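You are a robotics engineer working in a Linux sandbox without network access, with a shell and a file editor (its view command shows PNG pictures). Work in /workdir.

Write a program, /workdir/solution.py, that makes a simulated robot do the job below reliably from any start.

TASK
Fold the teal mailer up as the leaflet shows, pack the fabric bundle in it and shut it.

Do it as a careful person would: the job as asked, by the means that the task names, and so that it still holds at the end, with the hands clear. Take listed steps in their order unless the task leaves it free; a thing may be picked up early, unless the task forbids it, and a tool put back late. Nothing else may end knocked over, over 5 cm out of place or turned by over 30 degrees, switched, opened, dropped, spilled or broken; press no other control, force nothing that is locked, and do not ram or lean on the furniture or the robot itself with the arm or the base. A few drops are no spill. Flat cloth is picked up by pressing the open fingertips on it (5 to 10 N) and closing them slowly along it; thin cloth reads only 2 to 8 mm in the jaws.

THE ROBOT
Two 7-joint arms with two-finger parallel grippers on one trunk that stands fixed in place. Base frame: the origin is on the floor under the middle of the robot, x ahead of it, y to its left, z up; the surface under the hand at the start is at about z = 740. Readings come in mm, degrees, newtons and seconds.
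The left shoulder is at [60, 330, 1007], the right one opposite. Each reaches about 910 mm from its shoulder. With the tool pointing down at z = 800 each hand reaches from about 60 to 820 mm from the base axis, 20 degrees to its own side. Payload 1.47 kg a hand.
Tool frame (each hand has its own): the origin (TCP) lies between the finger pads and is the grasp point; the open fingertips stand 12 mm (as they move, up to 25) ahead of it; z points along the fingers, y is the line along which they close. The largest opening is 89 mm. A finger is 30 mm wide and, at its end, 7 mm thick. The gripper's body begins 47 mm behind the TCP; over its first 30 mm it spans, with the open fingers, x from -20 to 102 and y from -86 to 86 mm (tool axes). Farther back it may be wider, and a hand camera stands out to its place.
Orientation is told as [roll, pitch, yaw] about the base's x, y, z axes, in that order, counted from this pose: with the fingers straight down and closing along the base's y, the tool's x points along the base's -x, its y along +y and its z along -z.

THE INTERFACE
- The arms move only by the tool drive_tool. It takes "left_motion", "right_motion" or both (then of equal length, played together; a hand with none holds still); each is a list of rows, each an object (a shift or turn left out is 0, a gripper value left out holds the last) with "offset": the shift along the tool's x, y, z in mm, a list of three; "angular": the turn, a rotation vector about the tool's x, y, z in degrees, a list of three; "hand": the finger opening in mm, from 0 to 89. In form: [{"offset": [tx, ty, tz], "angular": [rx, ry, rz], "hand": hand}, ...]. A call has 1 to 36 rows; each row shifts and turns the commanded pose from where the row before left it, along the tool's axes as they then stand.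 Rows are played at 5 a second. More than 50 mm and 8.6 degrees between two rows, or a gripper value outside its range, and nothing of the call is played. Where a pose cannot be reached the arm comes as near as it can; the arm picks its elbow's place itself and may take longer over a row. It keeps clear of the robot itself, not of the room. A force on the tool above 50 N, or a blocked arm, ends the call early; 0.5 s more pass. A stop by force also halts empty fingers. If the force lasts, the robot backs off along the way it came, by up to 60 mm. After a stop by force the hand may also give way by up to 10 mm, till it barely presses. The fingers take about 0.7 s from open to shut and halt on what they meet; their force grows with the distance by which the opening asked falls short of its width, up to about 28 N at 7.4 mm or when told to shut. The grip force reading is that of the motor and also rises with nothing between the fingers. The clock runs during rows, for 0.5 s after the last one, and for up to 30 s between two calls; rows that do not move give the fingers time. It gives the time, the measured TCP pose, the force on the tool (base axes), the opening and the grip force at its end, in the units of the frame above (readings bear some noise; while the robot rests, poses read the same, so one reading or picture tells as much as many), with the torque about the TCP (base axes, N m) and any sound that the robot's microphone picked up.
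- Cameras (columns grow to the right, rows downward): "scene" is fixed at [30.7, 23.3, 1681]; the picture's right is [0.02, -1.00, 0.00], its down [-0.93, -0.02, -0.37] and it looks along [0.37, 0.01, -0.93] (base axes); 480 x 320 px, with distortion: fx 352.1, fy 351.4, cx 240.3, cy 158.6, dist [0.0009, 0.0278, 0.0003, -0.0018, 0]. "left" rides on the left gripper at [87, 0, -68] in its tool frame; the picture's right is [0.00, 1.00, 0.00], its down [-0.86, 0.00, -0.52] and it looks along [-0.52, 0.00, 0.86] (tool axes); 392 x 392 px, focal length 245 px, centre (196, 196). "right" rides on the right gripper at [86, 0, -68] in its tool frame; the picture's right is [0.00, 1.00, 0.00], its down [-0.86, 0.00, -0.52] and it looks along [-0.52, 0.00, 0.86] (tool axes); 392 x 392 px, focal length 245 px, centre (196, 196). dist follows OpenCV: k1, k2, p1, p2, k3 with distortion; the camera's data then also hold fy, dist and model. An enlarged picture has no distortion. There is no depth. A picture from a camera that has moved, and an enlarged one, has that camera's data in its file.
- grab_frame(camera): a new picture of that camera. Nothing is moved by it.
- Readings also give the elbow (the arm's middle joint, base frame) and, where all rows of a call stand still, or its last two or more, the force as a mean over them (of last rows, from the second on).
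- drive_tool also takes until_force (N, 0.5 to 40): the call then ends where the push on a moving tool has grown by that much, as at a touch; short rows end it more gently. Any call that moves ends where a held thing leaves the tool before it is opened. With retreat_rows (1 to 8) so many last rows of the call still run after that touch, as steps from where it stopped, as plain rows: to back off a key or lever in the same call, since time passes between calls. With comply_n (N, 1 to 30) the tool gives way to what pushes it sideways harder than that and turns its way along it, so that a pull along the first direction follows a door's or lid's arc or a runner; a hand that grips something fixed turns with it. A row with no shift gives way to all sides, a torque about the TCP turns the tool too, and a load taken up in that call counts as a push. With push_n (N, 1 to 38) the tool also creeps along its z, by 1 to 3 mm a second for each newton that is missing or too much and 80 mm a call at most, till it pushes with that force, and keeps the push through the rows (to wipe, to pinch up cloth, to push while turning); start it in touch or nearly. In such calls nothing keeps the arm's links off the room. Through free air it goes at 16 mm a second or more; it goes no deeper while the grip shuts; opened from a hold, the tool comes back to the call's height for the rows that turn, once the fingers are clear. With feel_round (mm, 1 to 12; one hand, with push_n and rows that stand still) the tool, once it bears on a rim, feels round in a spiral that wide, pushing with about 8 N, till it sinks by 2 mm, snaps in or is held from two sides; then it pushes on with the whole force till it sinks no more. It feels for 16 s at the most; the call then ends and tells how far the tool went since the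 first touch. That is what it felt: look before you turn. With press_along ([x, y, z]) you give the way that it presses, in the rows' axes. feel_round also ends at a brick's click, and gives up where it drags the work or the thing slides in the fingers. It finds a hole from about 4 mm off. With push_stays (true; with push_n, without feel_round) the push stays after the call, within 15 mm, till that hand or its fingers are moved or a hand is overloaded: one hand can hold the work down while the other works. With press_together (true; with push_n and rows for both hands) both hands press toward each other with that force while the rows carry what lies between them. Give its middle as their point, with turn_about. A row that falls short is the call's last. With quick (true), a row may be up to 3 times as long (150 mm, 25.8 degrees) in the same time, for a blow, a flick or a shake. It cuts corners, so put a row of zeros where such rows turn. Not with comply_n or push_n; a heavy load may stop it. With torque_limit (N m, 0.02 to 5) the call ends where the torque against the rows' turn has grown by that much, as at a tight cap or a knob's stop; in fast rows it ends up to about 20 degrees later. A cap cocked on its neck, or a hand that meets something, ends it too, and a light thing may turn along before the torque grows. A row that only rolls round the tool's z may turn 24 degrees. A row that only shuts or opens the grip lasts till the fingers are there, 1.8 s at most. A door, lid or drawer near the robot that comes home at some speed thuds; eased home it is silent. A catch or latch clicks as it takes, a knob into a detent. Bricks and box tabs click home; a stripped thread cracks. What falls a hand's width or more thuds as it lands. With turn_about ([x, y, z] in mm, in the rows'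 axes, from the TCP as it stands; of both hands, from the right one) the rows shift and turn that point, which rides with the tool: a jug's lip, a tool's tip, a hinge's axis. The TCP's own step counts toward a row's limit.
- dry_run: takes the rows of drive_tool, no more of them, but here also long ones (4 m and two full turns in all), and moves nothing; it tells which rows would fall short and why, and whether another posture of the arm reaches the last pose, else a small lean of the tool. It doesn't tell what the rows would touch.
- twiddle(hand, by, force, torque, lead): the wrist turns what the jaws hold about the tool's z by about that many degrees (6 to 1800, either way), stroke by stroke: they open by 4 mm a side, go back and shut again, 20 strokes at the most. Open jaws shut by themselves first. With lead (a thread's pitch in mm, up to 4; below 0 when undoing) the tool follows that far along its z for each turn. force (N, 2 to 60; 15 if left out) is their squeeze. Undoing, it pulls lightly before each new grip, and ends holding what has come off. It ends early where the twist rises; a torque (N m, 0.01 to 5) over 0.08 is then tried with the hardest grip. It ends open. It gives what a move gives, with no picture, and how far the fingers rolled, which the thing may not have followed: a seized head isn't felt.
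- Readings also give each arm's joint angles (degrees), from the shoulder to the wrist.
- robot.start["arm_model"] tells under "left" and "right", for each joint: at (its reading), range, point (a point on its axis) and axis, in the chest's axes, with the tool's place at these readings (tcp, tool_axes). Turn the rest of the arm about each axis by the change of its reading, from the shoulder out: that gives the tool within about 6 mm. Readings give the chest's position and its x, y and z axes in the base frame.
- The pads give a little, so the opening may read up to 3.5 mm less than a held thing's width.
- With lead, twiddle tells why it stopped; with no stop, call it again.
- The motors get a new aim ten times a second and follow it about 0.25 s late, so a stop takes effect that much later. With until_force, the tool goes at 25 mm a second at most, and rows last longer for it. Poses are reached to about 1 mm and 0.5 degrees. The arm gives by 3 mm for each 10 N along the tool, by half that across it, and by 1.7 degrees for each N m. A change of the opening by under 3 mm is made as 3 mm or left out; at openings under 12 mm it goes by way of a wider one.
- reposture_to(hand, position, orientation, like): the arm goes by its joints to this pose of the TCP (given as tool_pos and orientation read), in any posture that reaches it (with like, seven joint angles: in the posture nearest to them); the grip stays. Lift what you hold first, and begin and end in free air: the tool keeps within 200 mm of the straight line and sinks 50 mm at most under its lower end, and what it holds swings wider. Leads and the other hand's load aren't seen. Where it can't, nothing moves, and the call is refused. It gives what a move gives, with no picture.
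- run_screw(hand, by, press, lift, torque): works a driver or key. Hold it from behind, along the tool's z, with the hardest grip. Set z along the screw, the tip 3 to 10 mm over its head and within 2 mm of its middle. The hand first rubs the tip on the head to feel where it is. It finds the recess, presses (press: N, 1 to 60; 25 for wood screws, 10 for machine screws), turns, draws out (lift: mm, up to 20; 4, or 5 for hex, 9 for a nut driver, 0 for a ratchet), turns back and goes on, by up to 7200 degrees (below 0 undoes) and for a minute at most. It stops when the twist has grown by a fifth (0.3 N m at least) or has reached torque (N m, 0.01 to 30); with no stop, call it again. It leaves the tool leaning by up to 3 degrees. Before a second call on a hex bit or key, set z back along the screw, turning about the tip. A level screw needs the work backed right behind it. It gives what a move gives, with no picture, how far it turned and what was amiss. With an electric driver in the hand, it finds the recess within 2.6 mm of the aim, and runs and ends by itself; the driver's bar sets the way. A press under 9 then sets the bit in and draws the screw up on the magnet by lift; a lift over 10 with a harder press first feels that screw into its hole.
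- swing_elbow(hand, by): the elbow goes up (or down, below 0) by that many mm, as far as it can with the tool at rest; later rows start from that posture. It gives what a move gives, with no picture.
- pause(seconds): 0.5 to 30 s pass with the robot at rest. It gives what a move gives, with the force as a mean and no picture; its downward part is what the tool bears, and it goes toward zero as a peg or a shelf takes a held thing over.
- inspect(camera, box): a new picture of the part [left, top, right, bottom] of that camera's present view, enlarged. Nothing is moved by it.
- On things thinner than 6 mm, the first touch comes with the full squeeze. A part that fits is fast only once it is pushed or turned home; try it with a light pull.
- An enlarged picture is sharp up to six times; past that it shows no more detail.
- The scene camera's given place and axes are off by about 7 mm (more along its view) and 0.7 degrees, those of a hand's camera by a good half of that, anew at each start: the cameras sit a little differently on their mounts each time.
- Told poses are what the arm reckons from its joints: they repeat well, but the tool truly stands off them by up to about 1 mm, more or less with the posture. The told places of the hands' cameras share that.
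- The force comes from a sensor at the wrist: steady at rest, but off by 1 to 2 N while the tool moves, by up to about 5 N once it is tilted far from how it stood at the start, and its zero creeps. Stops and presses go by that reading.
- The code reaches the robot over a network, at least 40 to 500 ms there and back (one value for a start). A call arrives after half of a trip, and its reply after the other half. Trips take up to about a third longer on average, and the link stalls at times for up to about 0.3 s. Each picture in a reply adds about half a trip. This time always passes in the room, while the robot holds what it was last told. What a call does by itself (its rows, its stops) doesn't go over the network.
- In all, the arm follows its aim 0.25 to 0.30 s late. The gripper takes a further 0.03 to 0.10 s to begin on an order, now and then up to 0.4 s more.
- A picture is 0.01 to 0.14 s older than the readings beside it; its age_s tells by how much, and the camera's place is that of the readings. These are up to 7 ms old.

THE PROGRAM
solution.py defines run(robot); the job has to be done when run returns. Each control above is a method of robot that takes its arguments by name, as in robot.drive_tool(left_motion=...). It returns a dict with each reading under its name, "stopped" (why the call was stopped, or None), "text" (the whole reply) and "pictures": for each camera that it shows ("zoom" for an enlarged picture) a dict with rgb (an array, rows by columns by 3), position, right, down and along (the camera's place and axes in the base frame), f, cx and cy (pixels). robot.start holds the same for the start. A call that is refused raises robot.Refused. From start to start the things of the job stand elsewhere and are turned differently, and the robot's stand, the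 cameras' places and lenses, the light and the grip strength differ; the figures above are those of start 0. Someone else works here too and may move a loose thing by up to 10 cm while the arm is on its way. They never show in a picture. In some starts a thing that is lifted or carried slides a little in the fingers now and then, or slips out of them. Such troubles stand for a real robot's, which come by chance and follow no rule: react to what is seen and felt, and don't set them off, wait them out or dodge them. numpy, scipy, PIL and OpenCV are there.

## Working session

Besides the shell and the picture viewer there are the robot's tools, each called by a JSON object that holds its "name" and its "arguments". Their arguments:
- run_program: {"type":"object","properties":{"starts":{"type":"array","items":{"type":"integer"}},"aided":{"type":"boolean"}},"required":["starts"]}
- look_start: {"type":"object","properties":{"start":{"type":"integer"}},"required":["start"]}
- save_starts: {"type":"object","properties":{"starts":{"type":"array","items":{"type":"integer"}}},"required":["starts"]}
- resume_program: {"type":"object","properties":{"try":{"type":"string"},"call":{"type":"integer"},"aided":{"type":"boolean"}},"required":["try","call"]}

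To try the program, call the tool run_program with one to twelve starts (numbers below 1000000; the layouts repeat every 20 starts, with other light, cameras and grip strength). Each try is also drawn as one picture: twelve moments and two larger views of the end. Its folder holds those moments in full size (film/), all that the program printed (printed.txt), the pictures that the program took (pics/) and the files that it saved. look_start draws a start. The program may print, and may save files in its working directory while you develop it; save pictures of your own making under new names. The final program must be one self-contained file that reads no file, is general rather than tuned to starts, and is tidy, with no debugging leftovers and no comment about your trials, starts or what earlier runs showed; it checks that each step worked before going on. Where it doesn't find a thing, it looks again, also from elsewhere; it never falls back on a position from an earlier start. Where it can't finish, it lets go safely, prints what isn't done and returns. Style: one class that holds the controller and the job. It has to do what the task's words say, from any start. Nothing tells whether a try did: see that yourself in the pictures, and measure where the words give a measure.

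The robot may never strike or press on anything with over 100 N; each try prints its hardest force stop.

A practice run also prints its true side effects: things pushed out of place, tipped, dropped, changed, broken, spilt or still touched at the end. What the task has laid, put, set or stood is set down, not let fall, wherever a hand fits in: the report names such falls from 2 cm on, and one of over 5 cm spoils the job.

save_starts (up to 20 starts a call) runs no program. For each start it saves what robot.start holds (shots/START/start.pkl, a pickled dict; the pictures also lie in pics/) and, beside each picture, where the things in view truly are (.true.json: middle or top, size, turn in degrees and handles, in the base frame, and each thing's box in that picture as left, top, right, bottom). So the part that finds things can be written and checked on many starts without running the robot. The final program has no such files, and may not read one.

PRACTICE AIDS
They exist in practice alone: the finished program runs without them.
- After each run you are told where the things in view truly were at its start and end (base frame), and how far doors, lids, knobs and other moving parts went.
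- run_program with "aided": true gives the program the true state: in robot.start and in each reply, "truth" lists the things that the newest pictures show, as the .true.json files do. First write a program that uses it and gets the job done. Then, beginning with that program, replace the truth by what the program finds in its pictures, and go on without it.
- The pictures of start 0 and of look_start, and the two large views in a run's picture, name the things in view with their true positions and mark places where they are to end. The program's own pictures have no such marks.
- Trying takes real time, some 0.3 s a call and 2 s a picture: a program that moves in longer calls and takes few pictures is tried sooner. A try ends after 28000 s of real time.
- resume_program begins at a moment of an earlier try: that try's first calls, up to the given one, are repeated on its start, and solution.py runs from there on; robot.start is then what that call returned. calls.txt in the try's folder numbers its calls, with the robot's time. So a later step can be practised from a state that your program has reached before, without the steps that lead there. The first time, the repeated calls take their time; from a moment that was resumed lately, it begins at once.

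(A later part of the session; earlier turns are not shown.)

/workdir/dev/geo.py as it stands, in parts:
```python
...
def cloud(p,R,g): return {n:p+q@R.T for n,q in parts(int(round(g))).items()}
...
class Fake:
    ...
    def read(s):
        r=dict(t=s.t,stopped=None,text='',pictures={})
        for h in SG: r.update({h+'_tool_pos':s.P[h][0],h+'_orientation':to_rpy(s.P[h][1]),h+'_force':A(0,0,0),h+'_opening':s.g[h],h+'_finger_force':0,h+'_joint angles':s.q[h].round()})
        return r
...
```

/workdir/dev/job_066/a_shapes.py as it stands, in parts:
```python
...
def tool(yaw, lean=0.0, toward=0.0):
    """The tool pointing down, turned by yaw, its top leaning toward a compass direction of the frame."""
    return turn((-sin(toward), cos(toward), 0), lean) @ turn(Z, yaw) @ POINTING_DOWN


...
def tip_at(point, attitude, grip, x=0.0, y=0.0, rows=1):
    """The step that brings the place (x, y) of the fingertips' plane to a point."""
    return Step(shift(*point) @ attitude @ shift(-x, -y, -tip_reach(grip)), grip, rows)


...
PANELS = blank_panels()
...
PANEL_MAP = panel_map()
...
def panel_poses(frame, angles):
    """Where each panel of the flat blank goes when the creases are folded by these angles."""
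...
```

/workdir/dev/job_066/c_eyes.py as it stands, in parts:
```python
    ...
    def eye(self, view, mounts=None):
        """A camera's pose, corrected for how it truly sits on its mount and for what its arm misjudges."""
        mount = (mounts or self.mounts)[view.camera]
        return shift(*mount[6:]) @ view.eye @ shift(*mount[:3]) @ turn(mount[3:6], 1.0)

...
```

View /workdir/runs/066_start69/film.png

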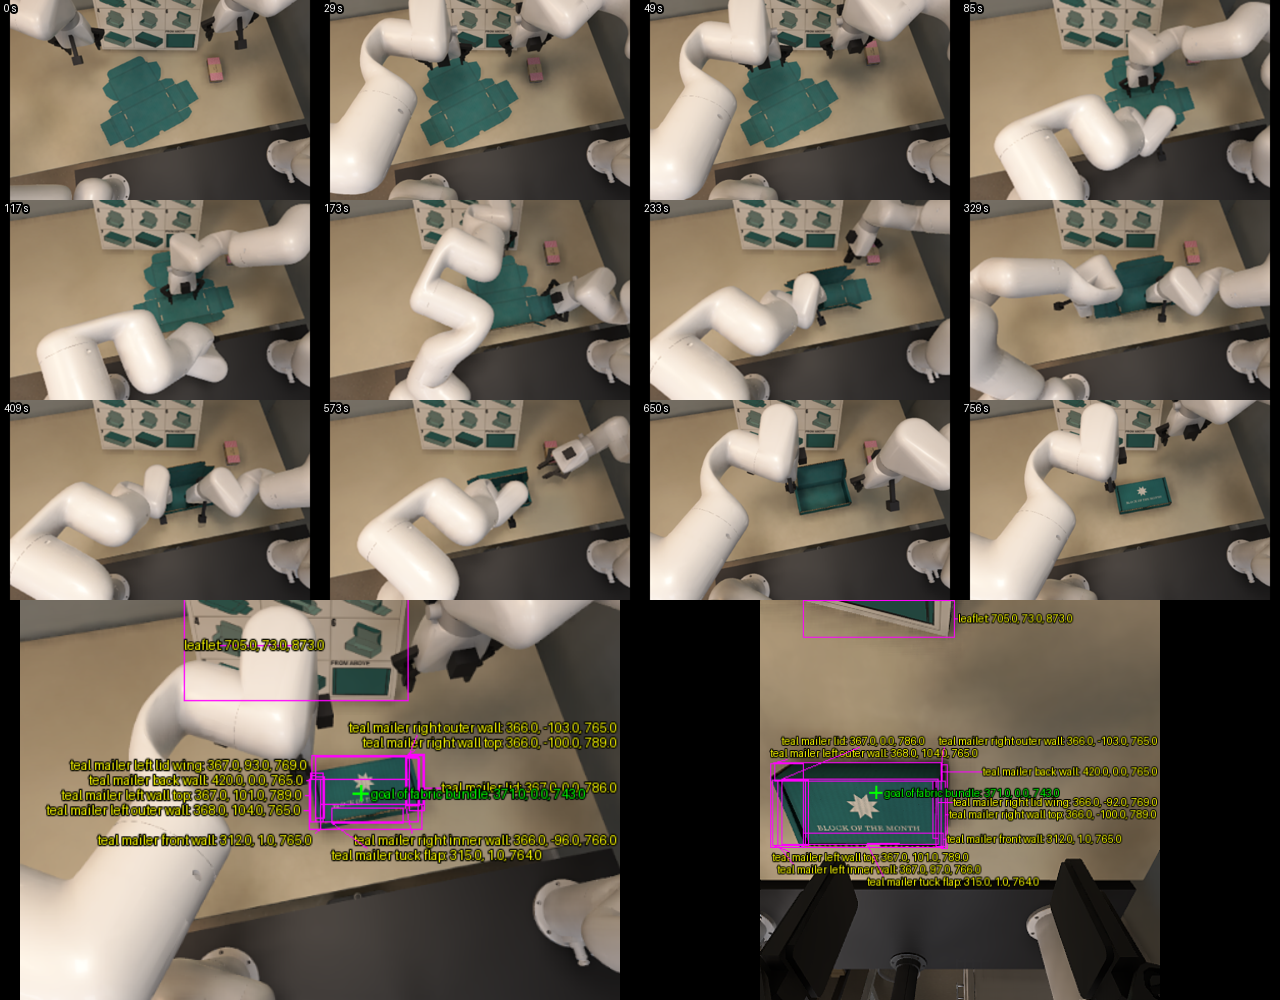

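```bash
cd /workdir; for f in runs/06*/log.txt; do grep -B1 -A1 "STOP" $f | grep -B2 "pack_bund\|park_bund" | sed "s|^|$(basename $(dirname $f)) |" | cut -c1-170; done; grep -l "Trouble" runs/06*/printed.txt | while read f; do echo $f; grep Trouble $f | cut -c1-160; done; ls -d runs/06* | wc -l
```

```text
060_start1   26 park_bund H[520.9 254.5  24.2]F[-1.2 -0.4  3.3]g52 O[ 459.7 -280.1  248.2]F[ 0.1  0.  -0.2]g89
060_start1   STOP stopped in row 2 (right hand): the force on the tool changed by as much as was asked; the commanded pose now lies on the
060_start1   27 park_bund H[521.  255.1  24. ]F[-0.4  1.   1.1]g52 O[ 459.7 -280.1  248.2]F[-0.2 -0.3 -0.1]g89
060_start1 --
060_start1   186 roll_side H[-10.5 101.3  18. ]F[-0.2  0.  -4.7]g9 O[-16.2 -40.4   3.8]F[-0.1 -1.7 19.7]g0
060_start1 --
060_start1   287 pack_bund H[-2.3  0.5 28.3]F[-0.2  1.3  0.2]g52 O[  21.  -279.5  247.9]F[-0.6 -0.1 -0.2]g89
060_start1   STOP stopped in row 3 (right hand): the force on the tool changed by as much as was asked; the commanded pose now lies on the
060_start1   288 pack_bund H[-2.1  0.  15.7]F[-0.7  1.4  0.7]g52 O[  21.  -279.5  247.9]F[-0.6 -0.  -0.2]g89
060_start12   273 hold_down H[ 78.3 183.3 117.9]F[-0.2 -0.  -0.2]g0 O[-16.8  -0.6   5.6]F[-0.6  0.3  0.7]g0
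060_start12 --
060_start12   307 pack_bund H[-1.6 -0.  29.1]F[-0.2 -0.5 -1.5]g52 O[  21.  -283.1  248.6]F[-0.1  0.3 -0.2]g88
060_start12   STOP stopped in row 3 (right hand): the force on the tool changed by as much as was asked; the commanded pose now lies on the
060_start12   308 pack_bund H[-1.2 -0.5 16.8]F[-0.9  0.2 -0.3]g52 O[  21.  -283.1  248.6]F[-0.   0.3 -0.1]g88
060_start2   28 park_bund H[520.1 255.   23.6]F[ 0.1 -0.5 -0.4]g52 O[ 519.1 -279.8  247.8]F[ 0.1 -0.1  0.2]g89
060_start2   STOP stopped in row 3 (right hand): the force on the tool changed by as much as was asked; the commanded pose now lies on the
060_start2   29 park_bund H[520.6 255.7  12. ]F[ 0.3 -0.4  0.2]g52 O[ 519.1 -279.8  247.8]F[ 0.  -0.1  0.1]g89
060_start2 --
060_start2   173 raise_sid H[-11.9 199.9  41.9]F[ 0.7 -0.6  0.4]g0 O[-17.  -43.4   4. ]F[ 1.  -4.8 22.3]g0
060_start2 --
060_start2   303 pack_bund H[ 0.2 -1.  28.5]F[ 0.   0.7 -0.4]g52 O[  21.2 -290.3  248.1]F[ 0.3 -0.3  0.5]g89
060_start2   STOP stopped in row 3 (right hand): the force on the tool changed by as much as was asked; the commanded pose now lies on the
060_start2   304 pack_bund H[ 0.1 -1.5 15.7]F[-0.4  0.8  0.1]g52 O[  21.2 -290.4  248.1]F[ 0.2 -0.2  0.6]g89
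060_start7   26 park_bund H[520.  254.3  22.4]F[ 0.1  0.1 -0.9]g52 O[ 420.4 -278.9  248.3]F[-0.2 -0.1 -0.1]g89
060_start7   STOP stopped in row 3 (right hand): the force on the tool changed by as much as was asked; the commanded pose now lies on the
060_start7   27 park_bund H[519.9 254.8  10.7]F[ 0.4 -0.4  0.5]g52 O[ 420.4 -278.9  248.3]F[-0.4  0.   0. ]g89
061_start20   183 roll_side H[-10.4 101.   19.1]F[ 0.4 -0.2 -2.8]g9 O[-17.3 -39.4   3.7]F[-1.3 -1.7 20. ]g0
061_start20 --
061_start20   283 pack_bund H[-1.9 -0.3 28.8]F[ 0.   0.4 -0.7]g52 O[  17.9 -278.2  248.9]F[ 0.3  0.6 -0.8]g89
061_start20   STOP stopped in row 3 (right hand): the force on the tool changed by as much as was asked; the commanded pose now lies on the
061_start20   284 pack_bund H[-1.3 -0.3 15.9]F[-0.1  0.4  0.3]g52 O[  17.9 -278.2  248.9]F[ 0.3  0.4 -0.9]g89
061_start23   276 pack_bund H[-0.9 -0.8 28.9]F[-0.3 -0.7  0. ]g52 O[  19.5 -279.2  247. ]F[ 0.1 -0.4 -0.4]g89
061_start23   STOP stopped in row 3 (right hand): the force on the tool changed by as much as was asked; the commanded pose now lies on the
061_start23   277 pack_bund H[-0.6 -1.  15.5]F[-0.7 -0.8  1. ]g52 O[  19.6 -279.3  246.9]F[ 0.4 -0.6 -0.4]g89
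061_start24   217 roll_side H[-10.2 101.8  16.7]F[ 0.1 -0.2 -4.5]g9 O[-16.5 -39.3   3.9]F[-1.8 -0.7 19.5]g0
061_start24 --
061_start24   280 pack_bund H[-0.8  0.3 28.2]F[ 0.2  0.1 -0.4]g52 O[  21.5 -277.6  247.1]F[ 0.1  0.2 -0.6]g89
061_start24   STOP stopped in row 3 (right hand): the force on the tool changed by as much as was asked; the commanded pose now lies on the
061_start24   281 pack_bund H[-0.6 -0.2 16.4]F[-0.2  0.1  0.3]g52 O[  21.5 -277.6  247.1]F[-0.   0.2 -0.6]g89
061_start26   28 park_bund H[519.7 255.3  23.8]F[ 0.2 -0.1  0.1]g52 O[ 540.5 -279.8  248.2]F[ 0.4 -0.3 -0.4]g89
061_start26   STOP stopped in row 3 (right hand): the force on the tool changed by as much as was asked; the commanded pose now lies on the
061_start26   29 park_bund H[519.6 255.5  11.9]F[0.  0.  0.6]g52 O[ 540.5 -279.8  248.2]F[ 0.1 -0.3 -0.1]g89
061_start27   283 pack_bund H[-1.8 -1.4 29.6]F[ 0.   0.  -0.5]g52 O[  23.3 -279.6  248.3]F[1.4 0.3 0.2]g89
061_start27   STOP stopped in row 3 (right hand): the force on the tool changed by as much as was asked; the commanded pose now lies on the
061_start27   284 pack_bund H[-1.4 -2.  15.3]F[-0.4 -0.1  0. ]g52 O[  23.3 -279.6  248.3]F[1.2 0.5 0.1]g89
061_start28   28 park_bund H[519.4 255.8  23.5]F[-0.1  0.1 -0.7]g52 O[ 440.  -280.2  247.5]F[-0.1  0.3 -0.1]g89
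061_start28   STOP stopped in row 3 (right hand): the force on the tool changed by as much as was asked; the commanded pose now lies on the
061_start28   29 park_bund H[518.8 255.8  12. ]F[-0.3  0.   0.4]g52 O[ 439.9 -280.2  247.5]F[-0.2  0.2  0. ]g89
061_start28 --
061_start28   180 roll_side H[-10.3 101.8  17.5]F[ 1.3  1.1 -5.6]g10 O[-17.1 -39.    3.9]F[-2.5  1.2 19.2]g0
061_start28 --
061_start28   283 pack_bund H[-1.8  0.4 30.5]F[-0.3 -0.2 -0.6]g52 O[  26.5 -275.   249. ]F[-0.2  0.7 -0.2]g89
061_start28   STOP stopped in row 3 (right hand): the force on the tool changed by as much as was asked; the commanded pose now lies on the
061_start28   284 pack_bund H[-1.2 -0.2 16.2]F[-0.6  0.3  0.9]g52 O[  26.5 -275.   249. ]F[-0.2  0.7 -0.3]g89
061_start29   26 park_bund H[519.3 255.3  23.2]F[-0.1  0.1 -0.6]g52 O[ 440.4 -280.2  246.9]F[ 0.4 -0.3 -0.3]g89
061_start29   STOP stopped in row 3 (right hand): the force on the tool changed by as much as was asked; the commanded pose now lies on the
061_start29   27 park_bund H[519.2 255.4  11. ]F[0.  0.3 0.3]g52 O[ 440.4 -280.2  247. ]F[ 0.1 -0.3 -0.2]g89
061_start29 --
061_start29   175 roll_side H[-10.  100.8  18.3]F[ 0.7 -0.9 -2.4]g10 O[-17.1 -40.5   3.7]F[ 0.7 -1.8 18.9]g0
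061_start29 --
061_start29   276 pack_bund H[-2.3 -0.  28.4]F[ 0.2 -0.1 -0.9]g52 O[  21.9 -279.   247.8]F[ 0.4  0.2 -0.9]g89
061_start29   STOP stopped in row 3 (right hand): the force on the tool changed by as much as was asked; the commanded pose now lies on the
061_start29   277 pack_bund H[-2.5 -0.1 15.5]F[ 0.3 -0.5  0.1]g52 O[  21.9 -279.   247.8]F[ 0.3  0.1 -0.8]g89
061_start30   26 park_bund H[520.  254.8  23.7]F[-0.5 -0.7 -0.6]g52 O[ 399.7 -279.9  248.2]F[-0.3  0.1 -0.1]g89
061_start30   STOP stopped in row 3 (right hand): the force on the tool changed by as much as was asked; the commanded pose now lies on the
061_start30   27 park_bund H[520.4 254.9  12.1]F[-0.2 -0.5  0. ]g52 O[ 399.7 -280.   248.1]F[-0.2  0.2 -0.1]g89
061_start31   202 roll_side H[ -9.5 100.7  17.5]F[ 0.4 -3.3 -3.1]g10 O[-18.2 -38.9   4.5]F[-2.5 -0.3 19.2]g0
061_start31 --
061_start31   266 pack_bund H[-0.4 -0.2 29.5]F[-0.   0.2 -0.4]g52 O[  19.5 -282.6  248. ]F[-0.2 -0.1 -0.2]g89
061_start31   STOP stopped in row 3 (right hand): the force on the tool changed by as much as was asked; the commanded pose now lies on the
061_start31   267 pack_bund H[ 0.2 -0.8 16.3]F[-0.6 -0.1  0.1]g52 O[  19.5 -282.7  248. ]F[-0.2 -0.2 -0.3]g89
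063_start13   26 park_bund H[519.7 254.4  24.2]F[ 0.   0.  -0.6]g52 O[ 480.2 -279.7  248.4]F[ 0.2 -0.1  0. ]g89
063_start13   STOP stopped in row 3 (right hand): the force on the tool changed by as much as was asked; the commanded pose now lies on the
063_start13   27 park_bund H[520.  254.3  12.3]F[ 0.3  0.  -0.3]g52 O[ 480.2 -279.7  248.4]F[ 0.1  0.  -0.1]g89
063_start13 --
063_start13   203 roll_side H[-10.5 101.1  18.4]F[ 1.6 -0.7 -0.2]g10 O[-17.4 -39.2   3.8]F[-3.6 -0.1 16.2]g0
063_start13 --
063_start13   270 pack_bund H[-1.1 -0.4 29.1]F[ 0.3  0.3 -0.8]g52 O[  23.2 -282.9  248.8]F[-0.2  0.2  0.3]g89
063_start13   STOP stopped in row 3 (right hand): the force on the tool changed by as much as was asked; the commanded pose now lies on the
063_start13   271 pack_bund H[-0.5 -0.4 19.1]F[-0.3  0.4  0.4]g52 O[  23.1 -282.9  248.8]F[-0.3  0.3  0.3]g89
063_start14   26 park_bund H[520.  254.9  24.2]F[-0.1 -0.2 -0.7]g52 O[ 480.3 -279.9  248.4]F[0.2 0.3 0. ]g89
063_start14   STOP stopped in row 3 (right hand): the force on the tool changed by as much as was asked; the commanded pose now lies on the
063_start14   27 park_bund H[520.1 254.8  12.2]F[0.3 0.1 0.4]g52 O[ 480.3 -279.9  248.4]F[0.3 0.2 0.1]g89
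063_start14 --
063_start14   277 take_bund H[520.9 253.8  28.9]F[-1.  -0.4  1.2]g80 O[ 387.1 -279.9  248.3]F[0.7 0.2 0.2]g89
063_start14 --
063_start14   287 pack_bund H[-1.4  0.2 30.3]F[-0.2  0.3 -0.9]g52 O[  26.  -279.4  248. ]F[ 0.  -0.1 -0.3]g89
063_start14   STOP stopped in row 3 (right hand): the force on the tool changed by as much as was asked; the commanded pose now lies on the
063_start14   288 pack_bund H[-1.1 -0.  16.7]F[-0.6  0.2 -0.5]g52 O[  26.  -279.4  248. ]F[-0.   0.1 -0.2]g89
063_start16   34 park_bund H[519.7 254.3  23.3]F[ 0.   0.  -0.3]g52 O[ 440.3 -279.8  247.4]F[0.  0.4 0. ]g89
063_start16   STOP stopped in row 3 (right hand): the force on the tool changed by as much as was asked; the commanded pose now lies on the
063_start16   35 park_bund H[519.6 254.   12.6]F[ 0.2 -0.1  0.5]g52 O[ 440.3 -279.8  247.4]F[ 0.1  0.1 -0.1]g89
063_start16 --
063_start16   213 roll_side H[ -9.8 101.    5.7]F[1.5 0.3 0.1]g10 O[-17.3 -40.4   3.6]F[-2.3 -1.8 19.2]g0
063_start16 --
063_start16   277 pack_bund H[-0.5 -0.7 30.8]F[ 0.8  0.4 -0.4]g52 O[  22.7 -279.1  248.2]F[-0.5  0.3  0.2]g89
063_start16   STOP stopped in row 3 (right hand): the force on the tool changed by as much as was asked; the commanded pose now lies on the
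063_start16   278 pack_bund H[-0.5 -1.5 23.2]F[0.4 0.5 0.8]g52 O[  22.6 -279.1  248.2]F[-0.7 -0.   0.6]g89
063_start17   33 park_bund H[519.5 255.3  24.3]F[-0.1  0.1 -0.6]g52 O[ 400.3 -279.6  247.7]F[-0.2 -0.1  0.3]g89
063_start17   STOP stopped in row 3 (right hand): the force on the tool changed by as much as was asked; the commanded pose now lies on the
063_start17   34 park_bund H[520.1 255.4  12.2]F[0.2 0.4 0.1]g52 O[ 400.2 -279.6  247.7]F[-0.3 -0.1  0.2]g89
063_start18   151 roll_side H[-10.7 100.1  18. ]F[ 1.1 -3.9 -0.3]g10 O[-17.4 -39.2   3.5]F[-2.7  0.2 16.1]g0
063_start18 --
063_start18   253 pack_bund H[-1.  -1.2 30.3]F[-0.1 -0.3 -1.1]g52 O[  23.3 -278.3  248.4]F[ 0.  -0.7 -0.2]g88
063_start18   STOP stopped in row 3 (right hand): the force on the tool changed by as much as was asked; the commanded pose now lies on the
063_start18   254 pack_bund H[-1.1 -1.8 16.2]F[-0.7  0.2 -0.1]g52 O[  23.3 -278.2  248.5]F[ 0.1 -0.6 -0.3]g88
063_start19   26 park_bund H[519.7 255.   23.2]F[ 0.4  0.  -0.7]g52 O[ 459.9 -279.5  247.1]F[-0.3 -0.2 -0.1]g89
063_start19   STOP stopped in row 3 (right hand): the force on the tool changed by as much as was asked; the commanded pose now lies on the
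063_start19   27 park_bund H[520.  255.8  12.3]F[ 0.5  0.2 -0.2]g52 O[ 459.9 -279.5  247.2]F[-0.4 -0.2  0. ]g89
063_start19 --
063_start19   277 pack_bund H[-1.6 -0.1 30.5]F[0.3 0.9 0. ]g52 O[  24.4 -279.2  248.2]F[-0.3  0.2 -0.4]g89
063_start19   STOP stopped in row 3 (right hand): the force on the tool changed by as much as was asked; the commanded pose now lies on the
063_start19   278 pack_bund H[-1.4 -0.8 16.2]F[-0.1  1.1  0.9]g52 O[  24.3 -279.2  248.2]F[-0.2  0.3 -0.3]g89
063_start23   26 park_bund H[520.2 255.7  24.1]F[-0.5  0.  -0.4]g52 O[ 440.7 -280.3  247.5]F[ 0.1 -0.2 -0.2]g89
063_start23   STOP stopped in row 3 (right hand): the force on the tool changed by as much as was asked; the commanded pose now lies on the
063_start23   27 park_bund H[520.5 255.8  12.4]F[ 0.  -0.1  0.6]g52 O[ 440.7 -280.3  247.5]F[ 0.  -0.1 -0.1]g89
063_start23 --
063_start23   74 crease_fr H[-90.1   0.5  62.1]F[-0.   0.3 -0.5]g89 O[24.9 -1.4  8.3]F[ 4.8  0.1 14.9]g89
063_start23 --
063_start23   272 pack_bund H[-1.9  0.1 30.6]F[-0.6 -0.7 -0.4]g52 O[  22.6 -278.2  247.8]F[ 0.3 -0.3 -0.5]g89
063_start23   STOP stopped in row 3 (right hand): the force on the tool changed by as much as was asked; the commanded pose now lies on the
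063_start23   273 pack_bund H[-1.9  0.4 17. ]F[-0.8 -0.8  0.1]g52 O[  22.6 -278.2  247.9]F[ 0.4 -0.2 -0.5]g89
063_start25   26 park_bund H[520.3 255.6  24.3]F[-0.4  0.5 -0.3]g52 O[ 439.8 -280.   247.4]F[ 0.  -0.1 -0.3]g89
063_start25   STOP stopped in row 3 (right hand): the force on the tool changed by as much as was asked; the commanded pose now lies on the
063_start25   27 park_bund H[520.  255.2  12.5]F[-0.1  0.   0.5]g52 O[ 439.9 -280.1  247.4]F[-0.2 -0.1 -0.3]g89
063_start25 --
063_start25   276 pack_bund H[-1.6  0.2 29.6]F[-0.   0.2  0. ]g52 O[  20.9 -279.5  248.7]F[-0.3  0.5 -0.1]g89
063_start25   STOP stopped in row 3 (right hand): the force on the tool changed by as much as was asked; the commanded pose now lies on the
063_start25   277 pack_bund H[-1.7 -0.8 16. ]F[-0.6  0.2  1.1]g52 O[  20.9 -279.5  248.7]F[-0.3  0.5 -0.2]g89
064_start40   281 grip_bund H[520.9 255.2  12.4]F[-0.6  0.5  0.5]g52 O[ 385.9 -279.6  248.4]F[0.1 0.  0.5]g89
064_start40   STOP stopped in row 31 (right hand): the held thing left the tool; the commanded pose is now the measured one
064_start40   282 pack_bund H[-0.9 -0.2 33.7]F[-0.3  0.3  1.7]g36 O[  23.5 -277.   248.3]F[0.2 0.  0.3]g89
064_start41   26 park_bund H[521.3 254.4  24.6]F[ 0.2 -0.4 -0.2]g52 O[ 440.5 -280.   247.2]F[-0.1 -0.2  0.2]g89
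064_start41   STOP stopped in row 3 (right hand): the force on the tool changed by as much as was asked; the commanded pose now lies on the
064_start41   27 park_bund H[521.8 254.7  12.5]F[ 0.3 -0.2  0.6]g52 O[ 440.5 -280.   247.2]F[0.1 0.1 0.1]g89
064_start41 --
064_start41   190 roll_side H[-10.1 100.9  18.1]F[-1.5 -0.1 -4.8]g9 O[-16.4 -40.4   3.7]F[ 0.8 -1.9 19.4]g0
064_start41 --
064_start41   289 pack_bund H[ 0.3 -0.2 28.5]F[-0.3  0.  -0.7]g52 O[  17.  -278.5  248.4]F[-0.9 -1.   0.1]g89
064_start41   STOP stopped in row 3 (right hand): the force on the tool changed by as much as was asked; the commanded pose now lies on the
064_start41   290 pack_bund H[ 0.4 -0.5 16.7]F[-0.9  0.2  0.2]g52 O[  16.9 -278.5  248.4]F[-0.9 -1.   0.3]g89
064_start42   28 park_bund H[518.9 255.2  24.2]F[ 0.3 -0.2 -0.4]g52 O[ 519.9 -280.   248.5]F[-0.2  0.  -0.1]g89
064_start42   STOP stopped in row 3 (right hand): the force on the tool changed by as much as was asked; the commanded pose now lies on the
064_start42   29 park_bund H[519.1 255.7  15.1]F[0.  0.1 0.7]g52 O[ 519.8 -280.   248.5]F[-0.2 -0.1  0. ]g89
064_start42 --
064_start42   224 roll_side H[ -9.6 101.3  17.7]F[ 1.1  3.3 -3.7]g10 O[-16.5 -41.2   4.8]F[-1.6 -4.3 21.5]g0
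064_start42 --
064_start42   290 pack_bund H[-0.6 -0.2 30. ]F[ 0.5  1.4 -1.6]g52 O[  25.  -276.   248.8]F[-0.2 -0.   0.1]g89
064_start42   STOP stopped in row 3 (right hand): the force on the tool changed by as much as was asked; the commanded pose now lies on the
064_start42   291 pack_bund H[-0.9 -0.3 16.6]F[ 0.4  0.7 -0.6]g52 O[  25.  -276.   248.8]F[-0.3 -0.1  0.2]g89
064_start43   26 park_bund H[520.1 255.3  23.7]F[-0.2  0.1 -0.7]g52 O[ 459.5 -279.4  247.3]F[0.  0.3 0. ]g89
064_start43   STOP stopped in row 3 (right hand): the force on the tool changed by as much as was asked; the commanded pose now lies on the
064_start43   27 park_bund H[520.4 255.4  12. ]F[-0.2 -0.1 -0.1]g52 O[ 459.5 -279.4  247.3]F[-0.1  0.2  0.1]g89
064_start43 --
064_start43   !! heard: click, click
064_start43 --
064_start43   276 pack_bund H[-0.8 -1.1 29.3]F[-0.3  0.7 -0.4]g52 O[  22.3 -278.8  247.5]F[ 0.6 -0.1 -0.5]g89
064_start43   STOP stopped in row 3 (right hand): the force on the tool changed by as much as was asked; the commanded pose now lies on the
064_start43   277 pack_bund H[-0.7 -1.2 16.4]F[-0.4  0.8  0.3]g52 O[  22.3 -278.8  247.5]F[ 0.6 -0.1 -0.4]g89
064_start44   178 roll_side H[-10.2 100.7  20.1]F[ 0.3 -1.1 -8. ]g9 O[-16.8 -39.3   4.4]F[-2.5 -0.9 21. ]g0
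064_start44 --
064_start44   276 pack_bund H[-1.2  0.1 29.5]F[-0.5  0.3 -0.6]g52 O[  22.8 -278.6  247.5]F[-0.2 -0.   0.1]g89
064_start44   STOP stopped in row 3 (right hand): the force on the tool changed by as much as was asked; the commanded pose now lies on the
064_start44   277 pack_bund H[-0.7 -0.8 16.8]F[-0.9  0.4  0.1]g52 O[  22.8 -278.7  247.5]F[-0.2  0.2  0. ]g89
064_start46   28 park_bund H[520.3 255.2  24.4]F[-0.2  0.  -0.3]g52 O[ 540.  -280.2  248. ]F[ 0.1 -0.1  0. ]g89
064_start46   STOP stopped in row 3 (right hand): the force on the tool changed by as much as was asked; the commanded pose now lies on the
064_start46   29 park_bund H[520.2 255.5  12.3]F[-0.5  0.1  0.6]g52 O[ 540.  -280.2  248. ]F[ 0.1 -0.2 -0.1]g89
064_start46 --
064_start46   202 raise_sid H[-11.7 200.3  41.4]F[ 0.1 -0.1  0.5]g0 O[-15.3 -45.3   3.8]F[ -1.5 -10.8  31. ]g0
064_start46 --
064_start46   295 pack_bund H[-1.5  0.9 28.9]F[-0.2 -0.2 -0.4]g52 O[  25.  -246.5  247.9]F[0.5 0.4 0.4]g89
064_start46   STOP stopped in row 3 (right hand): the force on the tool changed by as much as was asked; the commanded pose now lies on the
064_start46   296 pack_bund H[-1.5  0.2 16. ]F[ 0.  -0.3  0.8]g52 O[  25.  -246.5  247.9]F[0.4 0.3 0.4]g89
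064_start47   26 park_bund H[520.  254.8  24.1]F[ 0.1 -0.2 -0.3]g52 O[ 420.5 -280.1  248.2]F[-0.2  0.1  0.5]g89
064_start47   STOP stopped in row 3 (right hand): the force on the tool changed by as much as was asked; the commanded pose now lies on the
064_start47   27 park_bund H[520.5 254.6  11.9]F[0.2 0.1 0.4]g52 O[ 420.5 -280.1  248.2]F[-0.1  0.2  0.4]g89
064_start47 --
064_start47   187 roll_side H[ -9.9 100.4  17.2]F[ 1.6 -2.  -6.8]g10 O[-17.  -40.4   4.2]F[-2.9 -2.6 22.6]g0
064_start47 --
064_start47   286 pack_bund H[-1.8 -0.4 29.7]F[ 0.8 -0.5 -0.1]g52 O[  21.  -279.4  248.2]F[0.1 0.4 0.4]g89
064_start47   STOP stopped in row 3 (right hand): the force on the tool changed by as much as was asked; the commanded pose now lies on the
064_start47   287 pack_bund H[-2.  -0.8 15.6]F[ 1.  -0.5  0.4]g52 O[  21.1 -279.4  248.1]F[0.1 0.2 0.2]g89
064_start50   34 park_bund H[521.8 254.1  24.7]F[ 0.  -0.1 -0.5]g52 O[ 400.1 -280.   248. ]F[ 0.5 -0.1 -0.4]g89
064_start50   STOP stopped in row 3 (right hand): the force on the tool changed by as much as was asked; the commanded pose now lies on the
064_start50   35 park_bund H[522.  254.   12.3]F[-0.1  0.1 -0.5]g52 O[ 400.2 -280.   247.9]F[ 0.3 -0.1 -0.1]g89
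064_start50 --
064_start50   401 grip_bund H[521.9 254.8  12.2]F[0.5 0.5 0.6]g52 O[ 385.6 -280.4  247.8]F[-0.4 -0.2 -0.4]g89
064_start50   STOP stopped in row 8 (right hand): the held thing left the tool; the commanded pose is now the measured one
064_start50   402 pack_bund H[161.8 252.2  30.3]F[-0.5  1.   1.4]g36 O[  19.4 -279.7  247.8]F[-0.2 -0.3 -0.3]g89
064_start50 --
064_start50   424 pack_bund H[-0.5 -0.7 29.5]F[0.  0.3 0. ]g52 O[  18.8 -279.8  247.8]F[-0.1 -0.1 -0.5]g89
064_start50   STOP stopped in row 3 (right hand): the force on the tool changed by as much as was asked; the commanded pose now lies on the
064_start50   425 pack_bund H[-0.4 -0.9 22. ]F[-0.1  0.8  1.1]g52 O[  18.8 -279.8  247.8]F[-0.2 -0.1 -0.3]g89
065_start45   26 park_bund H[520.7 255.1  23.9]F[ 0.1  0.  -0.6]g52 O[ 439.8 -279.4  247.3]F[ 0.3 -0.4 -0.3]g89
065_start45   STOP stopped in row 3 (right hand): the force on the tool changed by as much as was asked; the commanded pose now lies on the
065_start45   27 park_bund H[521.2 255.   12.4]F[0.3 0.1 0.2]g52 O[ 439.8 -279.4  247.3]F[ 0.2 -0.2 -0.4]g89
065_start45 --
065_start45   !! heard: click, click
065_start45 --
065_start45   281 pack_bund H[-1.7  0.4 29.4]F[-0.   0.4 -0.3]g52 O[  22.1 -279.4  249.1]F[-0.2  0.1 -0.5]g89
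065_start45   STOP stopped in row 3 (right hand): the force on the tool changed by as much as was asked; the commanded pose now lies on the
065_start45   282 pack_bund H[-1.3 -0.2 15.8]F[-0.   1.   0.5]g52 O[  22.  -279.4  249.1]F[-0.2  0.1 -0.6]g89
065_start48   33 park_bund H[520.8 254.7  24.4]F[-0.1 -0.4 -0.6]g52 O[ 400.1 -279.6  247.6]F[0. 0. 0.]g89
065_start48   STOP stopped in row 3 (right hand): the force on the tool changed by as much as was asked; the commanded pose now lies on the
065_start48   34 park_bund H[521.5 254.6  13.2]F[-0.3 -0.5  0.1]g52 O[ 400.  -279.6  247.7]F[ 0.  -0.2  0.1]g89
065_start48 --
065_start48   184 roll_side H[-10.7  98.9  17.5]F[ 1.3 -7.1 -6. ]g10 O[-17.8 -38.5   3.8]F[-3.4  1.5 18.6]g0
065_start48 --
065_start48   284 pack_bund H[-1.1 -0.6 29.8]F[-0.6 -0.2 -0.3]g52 O[  20.2 -281.3  247.2]F[-0.3  1.7  0.6]g89
065_start48   STOP stopped in row 3 (right hand): the force on the tool changed by as much as was asked; the commanded pose now lies on the
065_start48   285 pack_bund H[-1.2 -0.7 16.8]F[-0.2 -0.   1.1]g52 O[  20.2 -281.4  247.3]F[-0.4  1.2  0.7]g89
065_start49   26 park_bund H[520.  253.9  23.5]F[-0.1  0.  -0.5]g52 O[ 439.3 -279.7  248.3]F[ 0.3 -0.2  0.1]g89
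065_start49   STOP stopped in row 3 (right hand): the force on the tool changed by as much as was asked; the commanded pose now lies on the
065_start49   27 park_bund H[520.2 254.6  12.3]F[0.2 0.1 0.4]g52 O[ 439.3 -279.7  248.3]F[ 0.3 -0.2  0.1]g89
065_start49 --
065_start49   210 roll_side H[-10.4 101.9  17. ]F[ 1.   2.4 -4.7]g10 O[-17.1 -40.1   3.5]F[-3.2 -2.6 21. ]g0
065_start49 --
065_start49   276 pack_bund H[-1.2 -0.5 31.1]F[-0.3  0.2  0. ]g52 O[  21.1 -275.2  247.3]F[-0.6  0.3 -0.4]g89
065_start49   STOP stopped in row 3 (right hand): the force on the tool changed by as much as was asked; the commanded pose now lies on the
065_start49   277 pack_bund H[-1.  -0.5 17.1]F[-0.5  0.1  0.5]g52 O[  21.1 -275.2  247.3]F[-0.6  0.3 -0.4]g89
065_start51   !! heard: click, click
065_start51 --
065_start51   261 pack_bund H[-0.7 -0.  28.3]F[-0.   0.5 -0.5]g52 O[  20.9 -275.   248.3]F[-0.3 -0.3  0. ]g89
065_start51   STOP stopped in row 3 (right hand): the force on the tool changed by as much as was asked; the commanded pose now lies on the
065_start51   262 pack_bund H[-0.6 -0.8 15.7]F[-0.5  0.2  0.9]g52 O[  20.9 -275.   248.3]F[-0.2 -0.4 -0.1]g89
065_start52   28 park_bund H[518.7 255.   24.1]F[-0.4  0.   0.1]g52 O[ 459.7 -279.4  247.2]F[ 0.   0.  -0.4]g89
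065_start52   STOP stopped in row 3 (right hand): the force on the tool changed by as much as was asked; the commanded pose now lies on the
065_start52   29 park_bund H[519.  255.1  12.8]F[-0.4  0.1  0.4]g52 O[ 459.7 -279.4  247.2]F[ 0.  -0.1 -0.3]g89
065_start52 --
065_start52   217 roll_side H[-10.1 100.5  19.6]F[ 0.1 -2.4 -1.8]g10 O[-17.8 -38.9   4. ]F[-2.4 -1.  21.3]g0
065_start52 --
065_start52   282 pack_bund H[-0.8 -0.1 28.6]F[-0.9 -0.1 -0.4]g52 O[  23.4 -277.3  247.8]F[ 0.1 -0.3 -0.4]g89
065_start52   STOP stopped in row 3 (right hand): the force on the tool changed by as much as was asked; the commanded pose now lies on the
065_start52   283 pack_bund H[-0.8 -0.8 15.5]F[-1.5 -0.5  1.1]g52 O[  23.4 -277.3  247.9]F[ 0.  -0.3 -0.4]g89
065_start53   26 park_bund H[519.9 255.   24.5]F[-0.1  0.   0.2]g52 O[ 479.  -280.6  247.4]F[ 0.1  0.  -0.1]g89
065_start53   STOP stopped in row 2 (right hand): the force on the tool changed by as much as was asked; the commanded pose now lies on the
065_start53   27 park_bund H[520.3 254.8  24. ]F[ 0.3 -0.3 -0.8]g52 O[ 479.  -280.5  247.4]F[ 0.1 -0.1 -0.1]g89
065_start53 --
065_start53   !! heard: click, click
065_start53 --
065_start53   272 pack_bund H[-0.  -0.3 29.5]F[ 0.3 -1.2 -0.6]g52 O[  21.5 -278.9  248.1]F[-0.3 -0.4 -0.4]g89
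065_start53   STOP stopped in row 3 (right hand): the force on the tool changed by as much as was asked; the commanded pose now lies on the
065_start53   273 pack_bund H[ 0.4 -0.7 17. ]F[ 0.  -1.1  0.7]g52 O[  21.4 -278.9  248.1]F[-0.3 -0.3 -0.7]g89
065_start55   237 fold_wing H[ 46.5 156.6  86.6]F[ 0.  -0.2  0.6]g36 O[-15.1   0.    5.5]F[ 1.7 -2.1 15.6]g0
065_start55 --
065_start55   272 pack_bund H[-0.7 -0.1 29.3]F[-0.1 -0.  -0.1]g52 O[  24.9 -275.2  248. ]F[-0.2 -0.1  0. ]g89
065_start55   STOP stopped in row 3 (right hand): the force on the tool changed by as much as was asked; the commanded pose now lies on the
065_start55   273 pack_bund H[-0.9 -1.  16.5]F[-0.6  0.1  0.9]g52 O[  24.9 -275.2  248.1]F[-0.2 -0.2  0. ]g89
065_start58   !! heard: click, click
065_start58 --
065_start58   259 pack_bund H[-0.4 -0.2 28.8]F[-0.   0.3 -0.4]g52 O[  22.6 -280.1  248.1]F[0.9 0.7 1. ]g89
065_start58   STOP stopped in row 3 (right hand): the force on the tool changed by as much as was asked; the commanded pose now lies on the
065_start58   260 pack_bund H[-0.3 -0.6 16.1]F[-0.2  0.3  0.4]g52 O[  22.6 -280.1  248.1]F[1.2 0.8 0.7]g89
066_start61   101 fold_back H[139.8 -10.4 223.8]F[-0.  -0.3 -0.2]g89 O[  -0.3 -169.4    7.5]F[-2.5 -1.8 20.4]g90
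066_start61 --
066_start61   285 pack_bund H[-0.7 -1.4 28.7]F[-0.5  0.1 -0.4]g52 O[  22.4 -276.7  248.8]F[ 0.   0.  -0.3]g89
066_start61   STOP stopped in row 3 (right hand): the force on the tool changed by as much as was asked; the commanded pose now lies on the
066_start61   286 pack_bund H[-0.2 -1.4 16.3]F[-0.9  0.1  0.4]g52 O[  22.4 -276.7  248.8]F[ 0.2  0.  -0.2]g89
066_start63   286 pack_bund H[-1.3 -1.4 30.3]F[-0.1  0.2  0.1]g52 O[  21.6 -277.1  248.1]F[-1.2  0.3 -0.4]g89
066_start63   STOP stopped in row 3 (right hand): the force on the tool changed by as much as was asked; the commanded pose now lies on the
066_start63   287 pack_bund H[-0.8 -1.4 16.4]F[0.1 0.  0.9]g52 O[  21.6 -277.2  248.1]F[-1.1  0.3 -0.5]g89
066_start69   26 park_bund H[519.8 255.2  24.4]F[ 0.  -0.2 -0.6]g52 O[ 439.5 -279.7  247.3]F[-0.3 -0.1 -0.3]g89
066_start69   STOP stopped in row 3 (right hand): the force on the tool changed by as much as was asked; the commanded pose now lies on the
066_start69   27 park_bund H[519.8 255.3  12.6]F[ 0.  -0.1  0.2]g52 O[ 439.5 -279.6  247.3]F[-0.2 -0.1 -0.3]g89
066_start69 --
066_start69   211 roll_side H[-11.1 101.3  17.3]F[ 0.3 -3.  -5.4]g10 O[-17.5 -38.9   2.5]F[-1.   1.7 16.5]g0
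066_start69 --
066_start69   280 pack_bund H[-2.3  0.7 29.7]F[ 0.   0.  -0.3]g52 O[  24.2 -278.1  248.1]F[0.2 0.  0.2]g89
066_start69   STOP stopped in row 3 (right hand): the force on the tool changed by as much as was asked; the commanded pose now lies on the
066_start69   281 pack_bund H[-1.7  0.3 16.5]F[-0.   0.3  0.6]g52 O[  24.2 -278.   248.2]F[0.4 0.  0.1]g89
066_start74   44 park_bund H[520.  256.1  24.1]F[ 0.1 -0.2 -0.6]g52 O[ 399.9 -279.6  248. ]F[-0.2 -0.1  0. ]g89
066_start74   STOP stopped in row 3 (right hand): the force on the tool changed by as much as was asked; the commanded pose now lies on the
066_start74   45 park_bund H[520.8 255.4  12.9]F[ 0.7 -0.1  0.6]g52 O[ 399.9 -279.6  248. ]F[-0.3  0.   0.1]g89
066_start74 --
066_start74   231 roll_side H[-10.5 101.4  18.2]F[-0.1 -2.3 -6. ]g9 O[-16.8 -39.7   4. ]F[-0.7  0.3 16.5]g0
066_start74 --
066_start74   295 pack_bund H[ 0.2  0.4 29. ]F[ 0.1  0.3 -0.4]g52 O[  21.4 -278.6  247.8]F[-0.1 -0.  -0.3]g89
066_start74   STOP stopped in row 3 (right hand): the force on the tool changed by as much as was asked; the commanded pose now lies on the
066_start74   296 pack_bund H[ 0.2 -0.6 16.1]F[-0.5  0.2  0.8]g52 O[  21.4 -278.6  247.8]F[-0.1 -0.  -0.3]g89
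066_start75   233 fold_wing H[ 46.5 157.8  87.3]F[0.2 0.2 0.2]g36 O[-15.2   0.3   6.7]F[-0.4 -3.4 18.3]g0
066_start75 --
066_start75   256 pack_bund H[-1.3 -0.1 29. ]F[ 0.4 -0.  -0.7]g52 O[  19.8 -278.2  248.9]F[ 0.3 -0.1  0.6]g89
066_start75   STOP stopped in row 3 (right hand): the force on the tool changed by as much as was asked; the commanded pose now lies on the
066_start75   257 pack_bund H[-0.8 -0.5 15.9]F[0.  0.4 0.5]g52 O[  19.8 -278.2  248.9]F[ 0.6 -0.3  0.8]g89
066_start79   26 park_bund H[520.5 255.6  23.5]F[-0.1  0.  -0.4]g52 O[ 479.2 -279.8  248.2]F[0.  0.  0.2]g89
066_start79   STOP stopped in row 3 (right hand): the force on the tool changed by as much as was asked; the commanded pose now lies on the
066_start79   27 park_bund H[520.6 255.7  12. ]F[-0.1 -0.2  0. ]g52 O[ 479.2 -279.9  248.2]F[-0.1  0.1  0.2]g89
runs/060_start12/printed.txt
Trouble while trying to raise the left wall: stopped in row 7 (left hand): the force on the tool passed its limit at 50 N (the readings are from after the stop)
Trouble while trying to fold the left wing: stopped in row 6 (right hand): the force on the tool passed its limit at 50 N (the readings are from after the stop)
runs/060_start15/printed.txt
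Trouble while trying to crease the front wall: stopped in row 5 (left hand): the force on the tool passed its limit at 50 N (the readings are from after the sto
Trouble while trying to crease the front wall: stopped in row 11 (left hand): the force on the tool passed its limit at 50 N (the readings are from after the st
Trouble while trying to crease the front wall: stopped in row 5 (left hand): the force on the tool passed its limit at 51 N (the readings are from after the sto
runs/061_start24/printed.txt
Trouble while trying to shut the lid: stopped in row 10 (left hand): the force on the tool passed its limit at 54 N (the readings are from after the stop); the 
runs/061_start25/printed.txt
Trouble while trying to roll the left wall in: the fingers meet nothing to push on
runs/064_start40/printed.txt
Trouble while trying to pack the bundle: stopped in row 31 (right hand): the held thing left the tool; the commanded pose is now the measured one
runs/064_start50/printed.txt
Trouble while trying to raise the left wall: the fingers meet nothing to push on
Trouble while trying to pack the bundle: the bundle could not be gripped
Trouble while trying to pack the bundle: stopped in row 8 (right hand): the held thing left the tool; the commanded pose is now the measured one
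runs/065_start55/printed.txt
Trouble while trying to raise the right wall: stopped in row 8 (right hand): the force on the tool passed its limit at 50 N (the readings are from after the sto
46
```

```bash
cd /workdir; cat > dev/pk.py <<'E'
import sys; sys.path.insert(0,'/workdir/dev')
exec(open('/workdir/dev/off.py').read().split("class Refused")[0])
ang=dict.fromkeys(PANELS,89.0); ang.update({'floor':0,'back wall':90,'lid':-13,'tuck':40})
m=(PANEL_MAP>=0); ij=np.argwhere(m)[::2]; P=np.c_[ij[:,1]-260,ij[:,0]-260,np.full(len(ij),1.5)]; idx=PANEL_MAP[ij[:,0],ij[:,1]]
po=panel_poses(np.eye(4),ang)[idx]; W=np.einsum('nij,nj->ni',po[:,:3,:3],P)+po[:,:3,3]; T=KD(W); N=np.array(list(PANELS))[idx]
def gap(u,v,z):
    p=tip_at((u,v,z+12),tool(90,3,180),52).pose; out=[]
    for n,c in geo.cloud(p[:3,3],p[:3,:3],52).items():
        D,I=T.query(c); out.append((round(D.min()-1.5),n,str(N[I[D.argmin()]])))
    return sorted(out)[:2]
for q in [(-22,92,66),(-22,60,66),(-22,0,66),(-14,40,66),(-10,40,66),(-10,20,66),(-5,20,66),(-5,0,62),(-3,0,55),(-3,0,35),(-1,0,18)]: print(q,gap(*q))
E
python3 dev/pk.py
```

```text
(-22, 92, 66) [(-1, 'knuckle', 'left wing'), (3, 'finger', 'left wing')]
(-22, 60, 66) [(11, 'knuckle', 'left wing'), (17, 'finger', 'left wing')]
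(-22, 0, 66) [(22, 'knuckle', 'tuck'), (26, 'finger', 'front wall')]
(-14, 40, 66) [(15, 'knuckle', 'tuck'), (22, 'body', 'tuck')]
(-10, 40, 66) [(11, 'knuckle', 'tuck'), (18, 'body', 'tuck')]
(-10, 20, 66) [(11, 'knuckle', 'tuck'), (18, 'body', 'tuck')]
(-5, 20, 66) [(7, 'knuckle', 'tuck'), (13, 'body', 'tuck')]
(-5, 0, 62) [(9, 'knuckle', 'tuck'), (13, 'body', 'tuck')]
(-3, 0, 55) [(10, 'knuckle', 'tuck'), (11, 'body', 'tuck')]
(-3, 0, 35) [(9, 'knuckle', 'lid'), (12, 'body', 'tuck')]
(-1, 0, 18) [(3, 'knuckle', 'lid'), (8, 'finger', 'front wall')]
```

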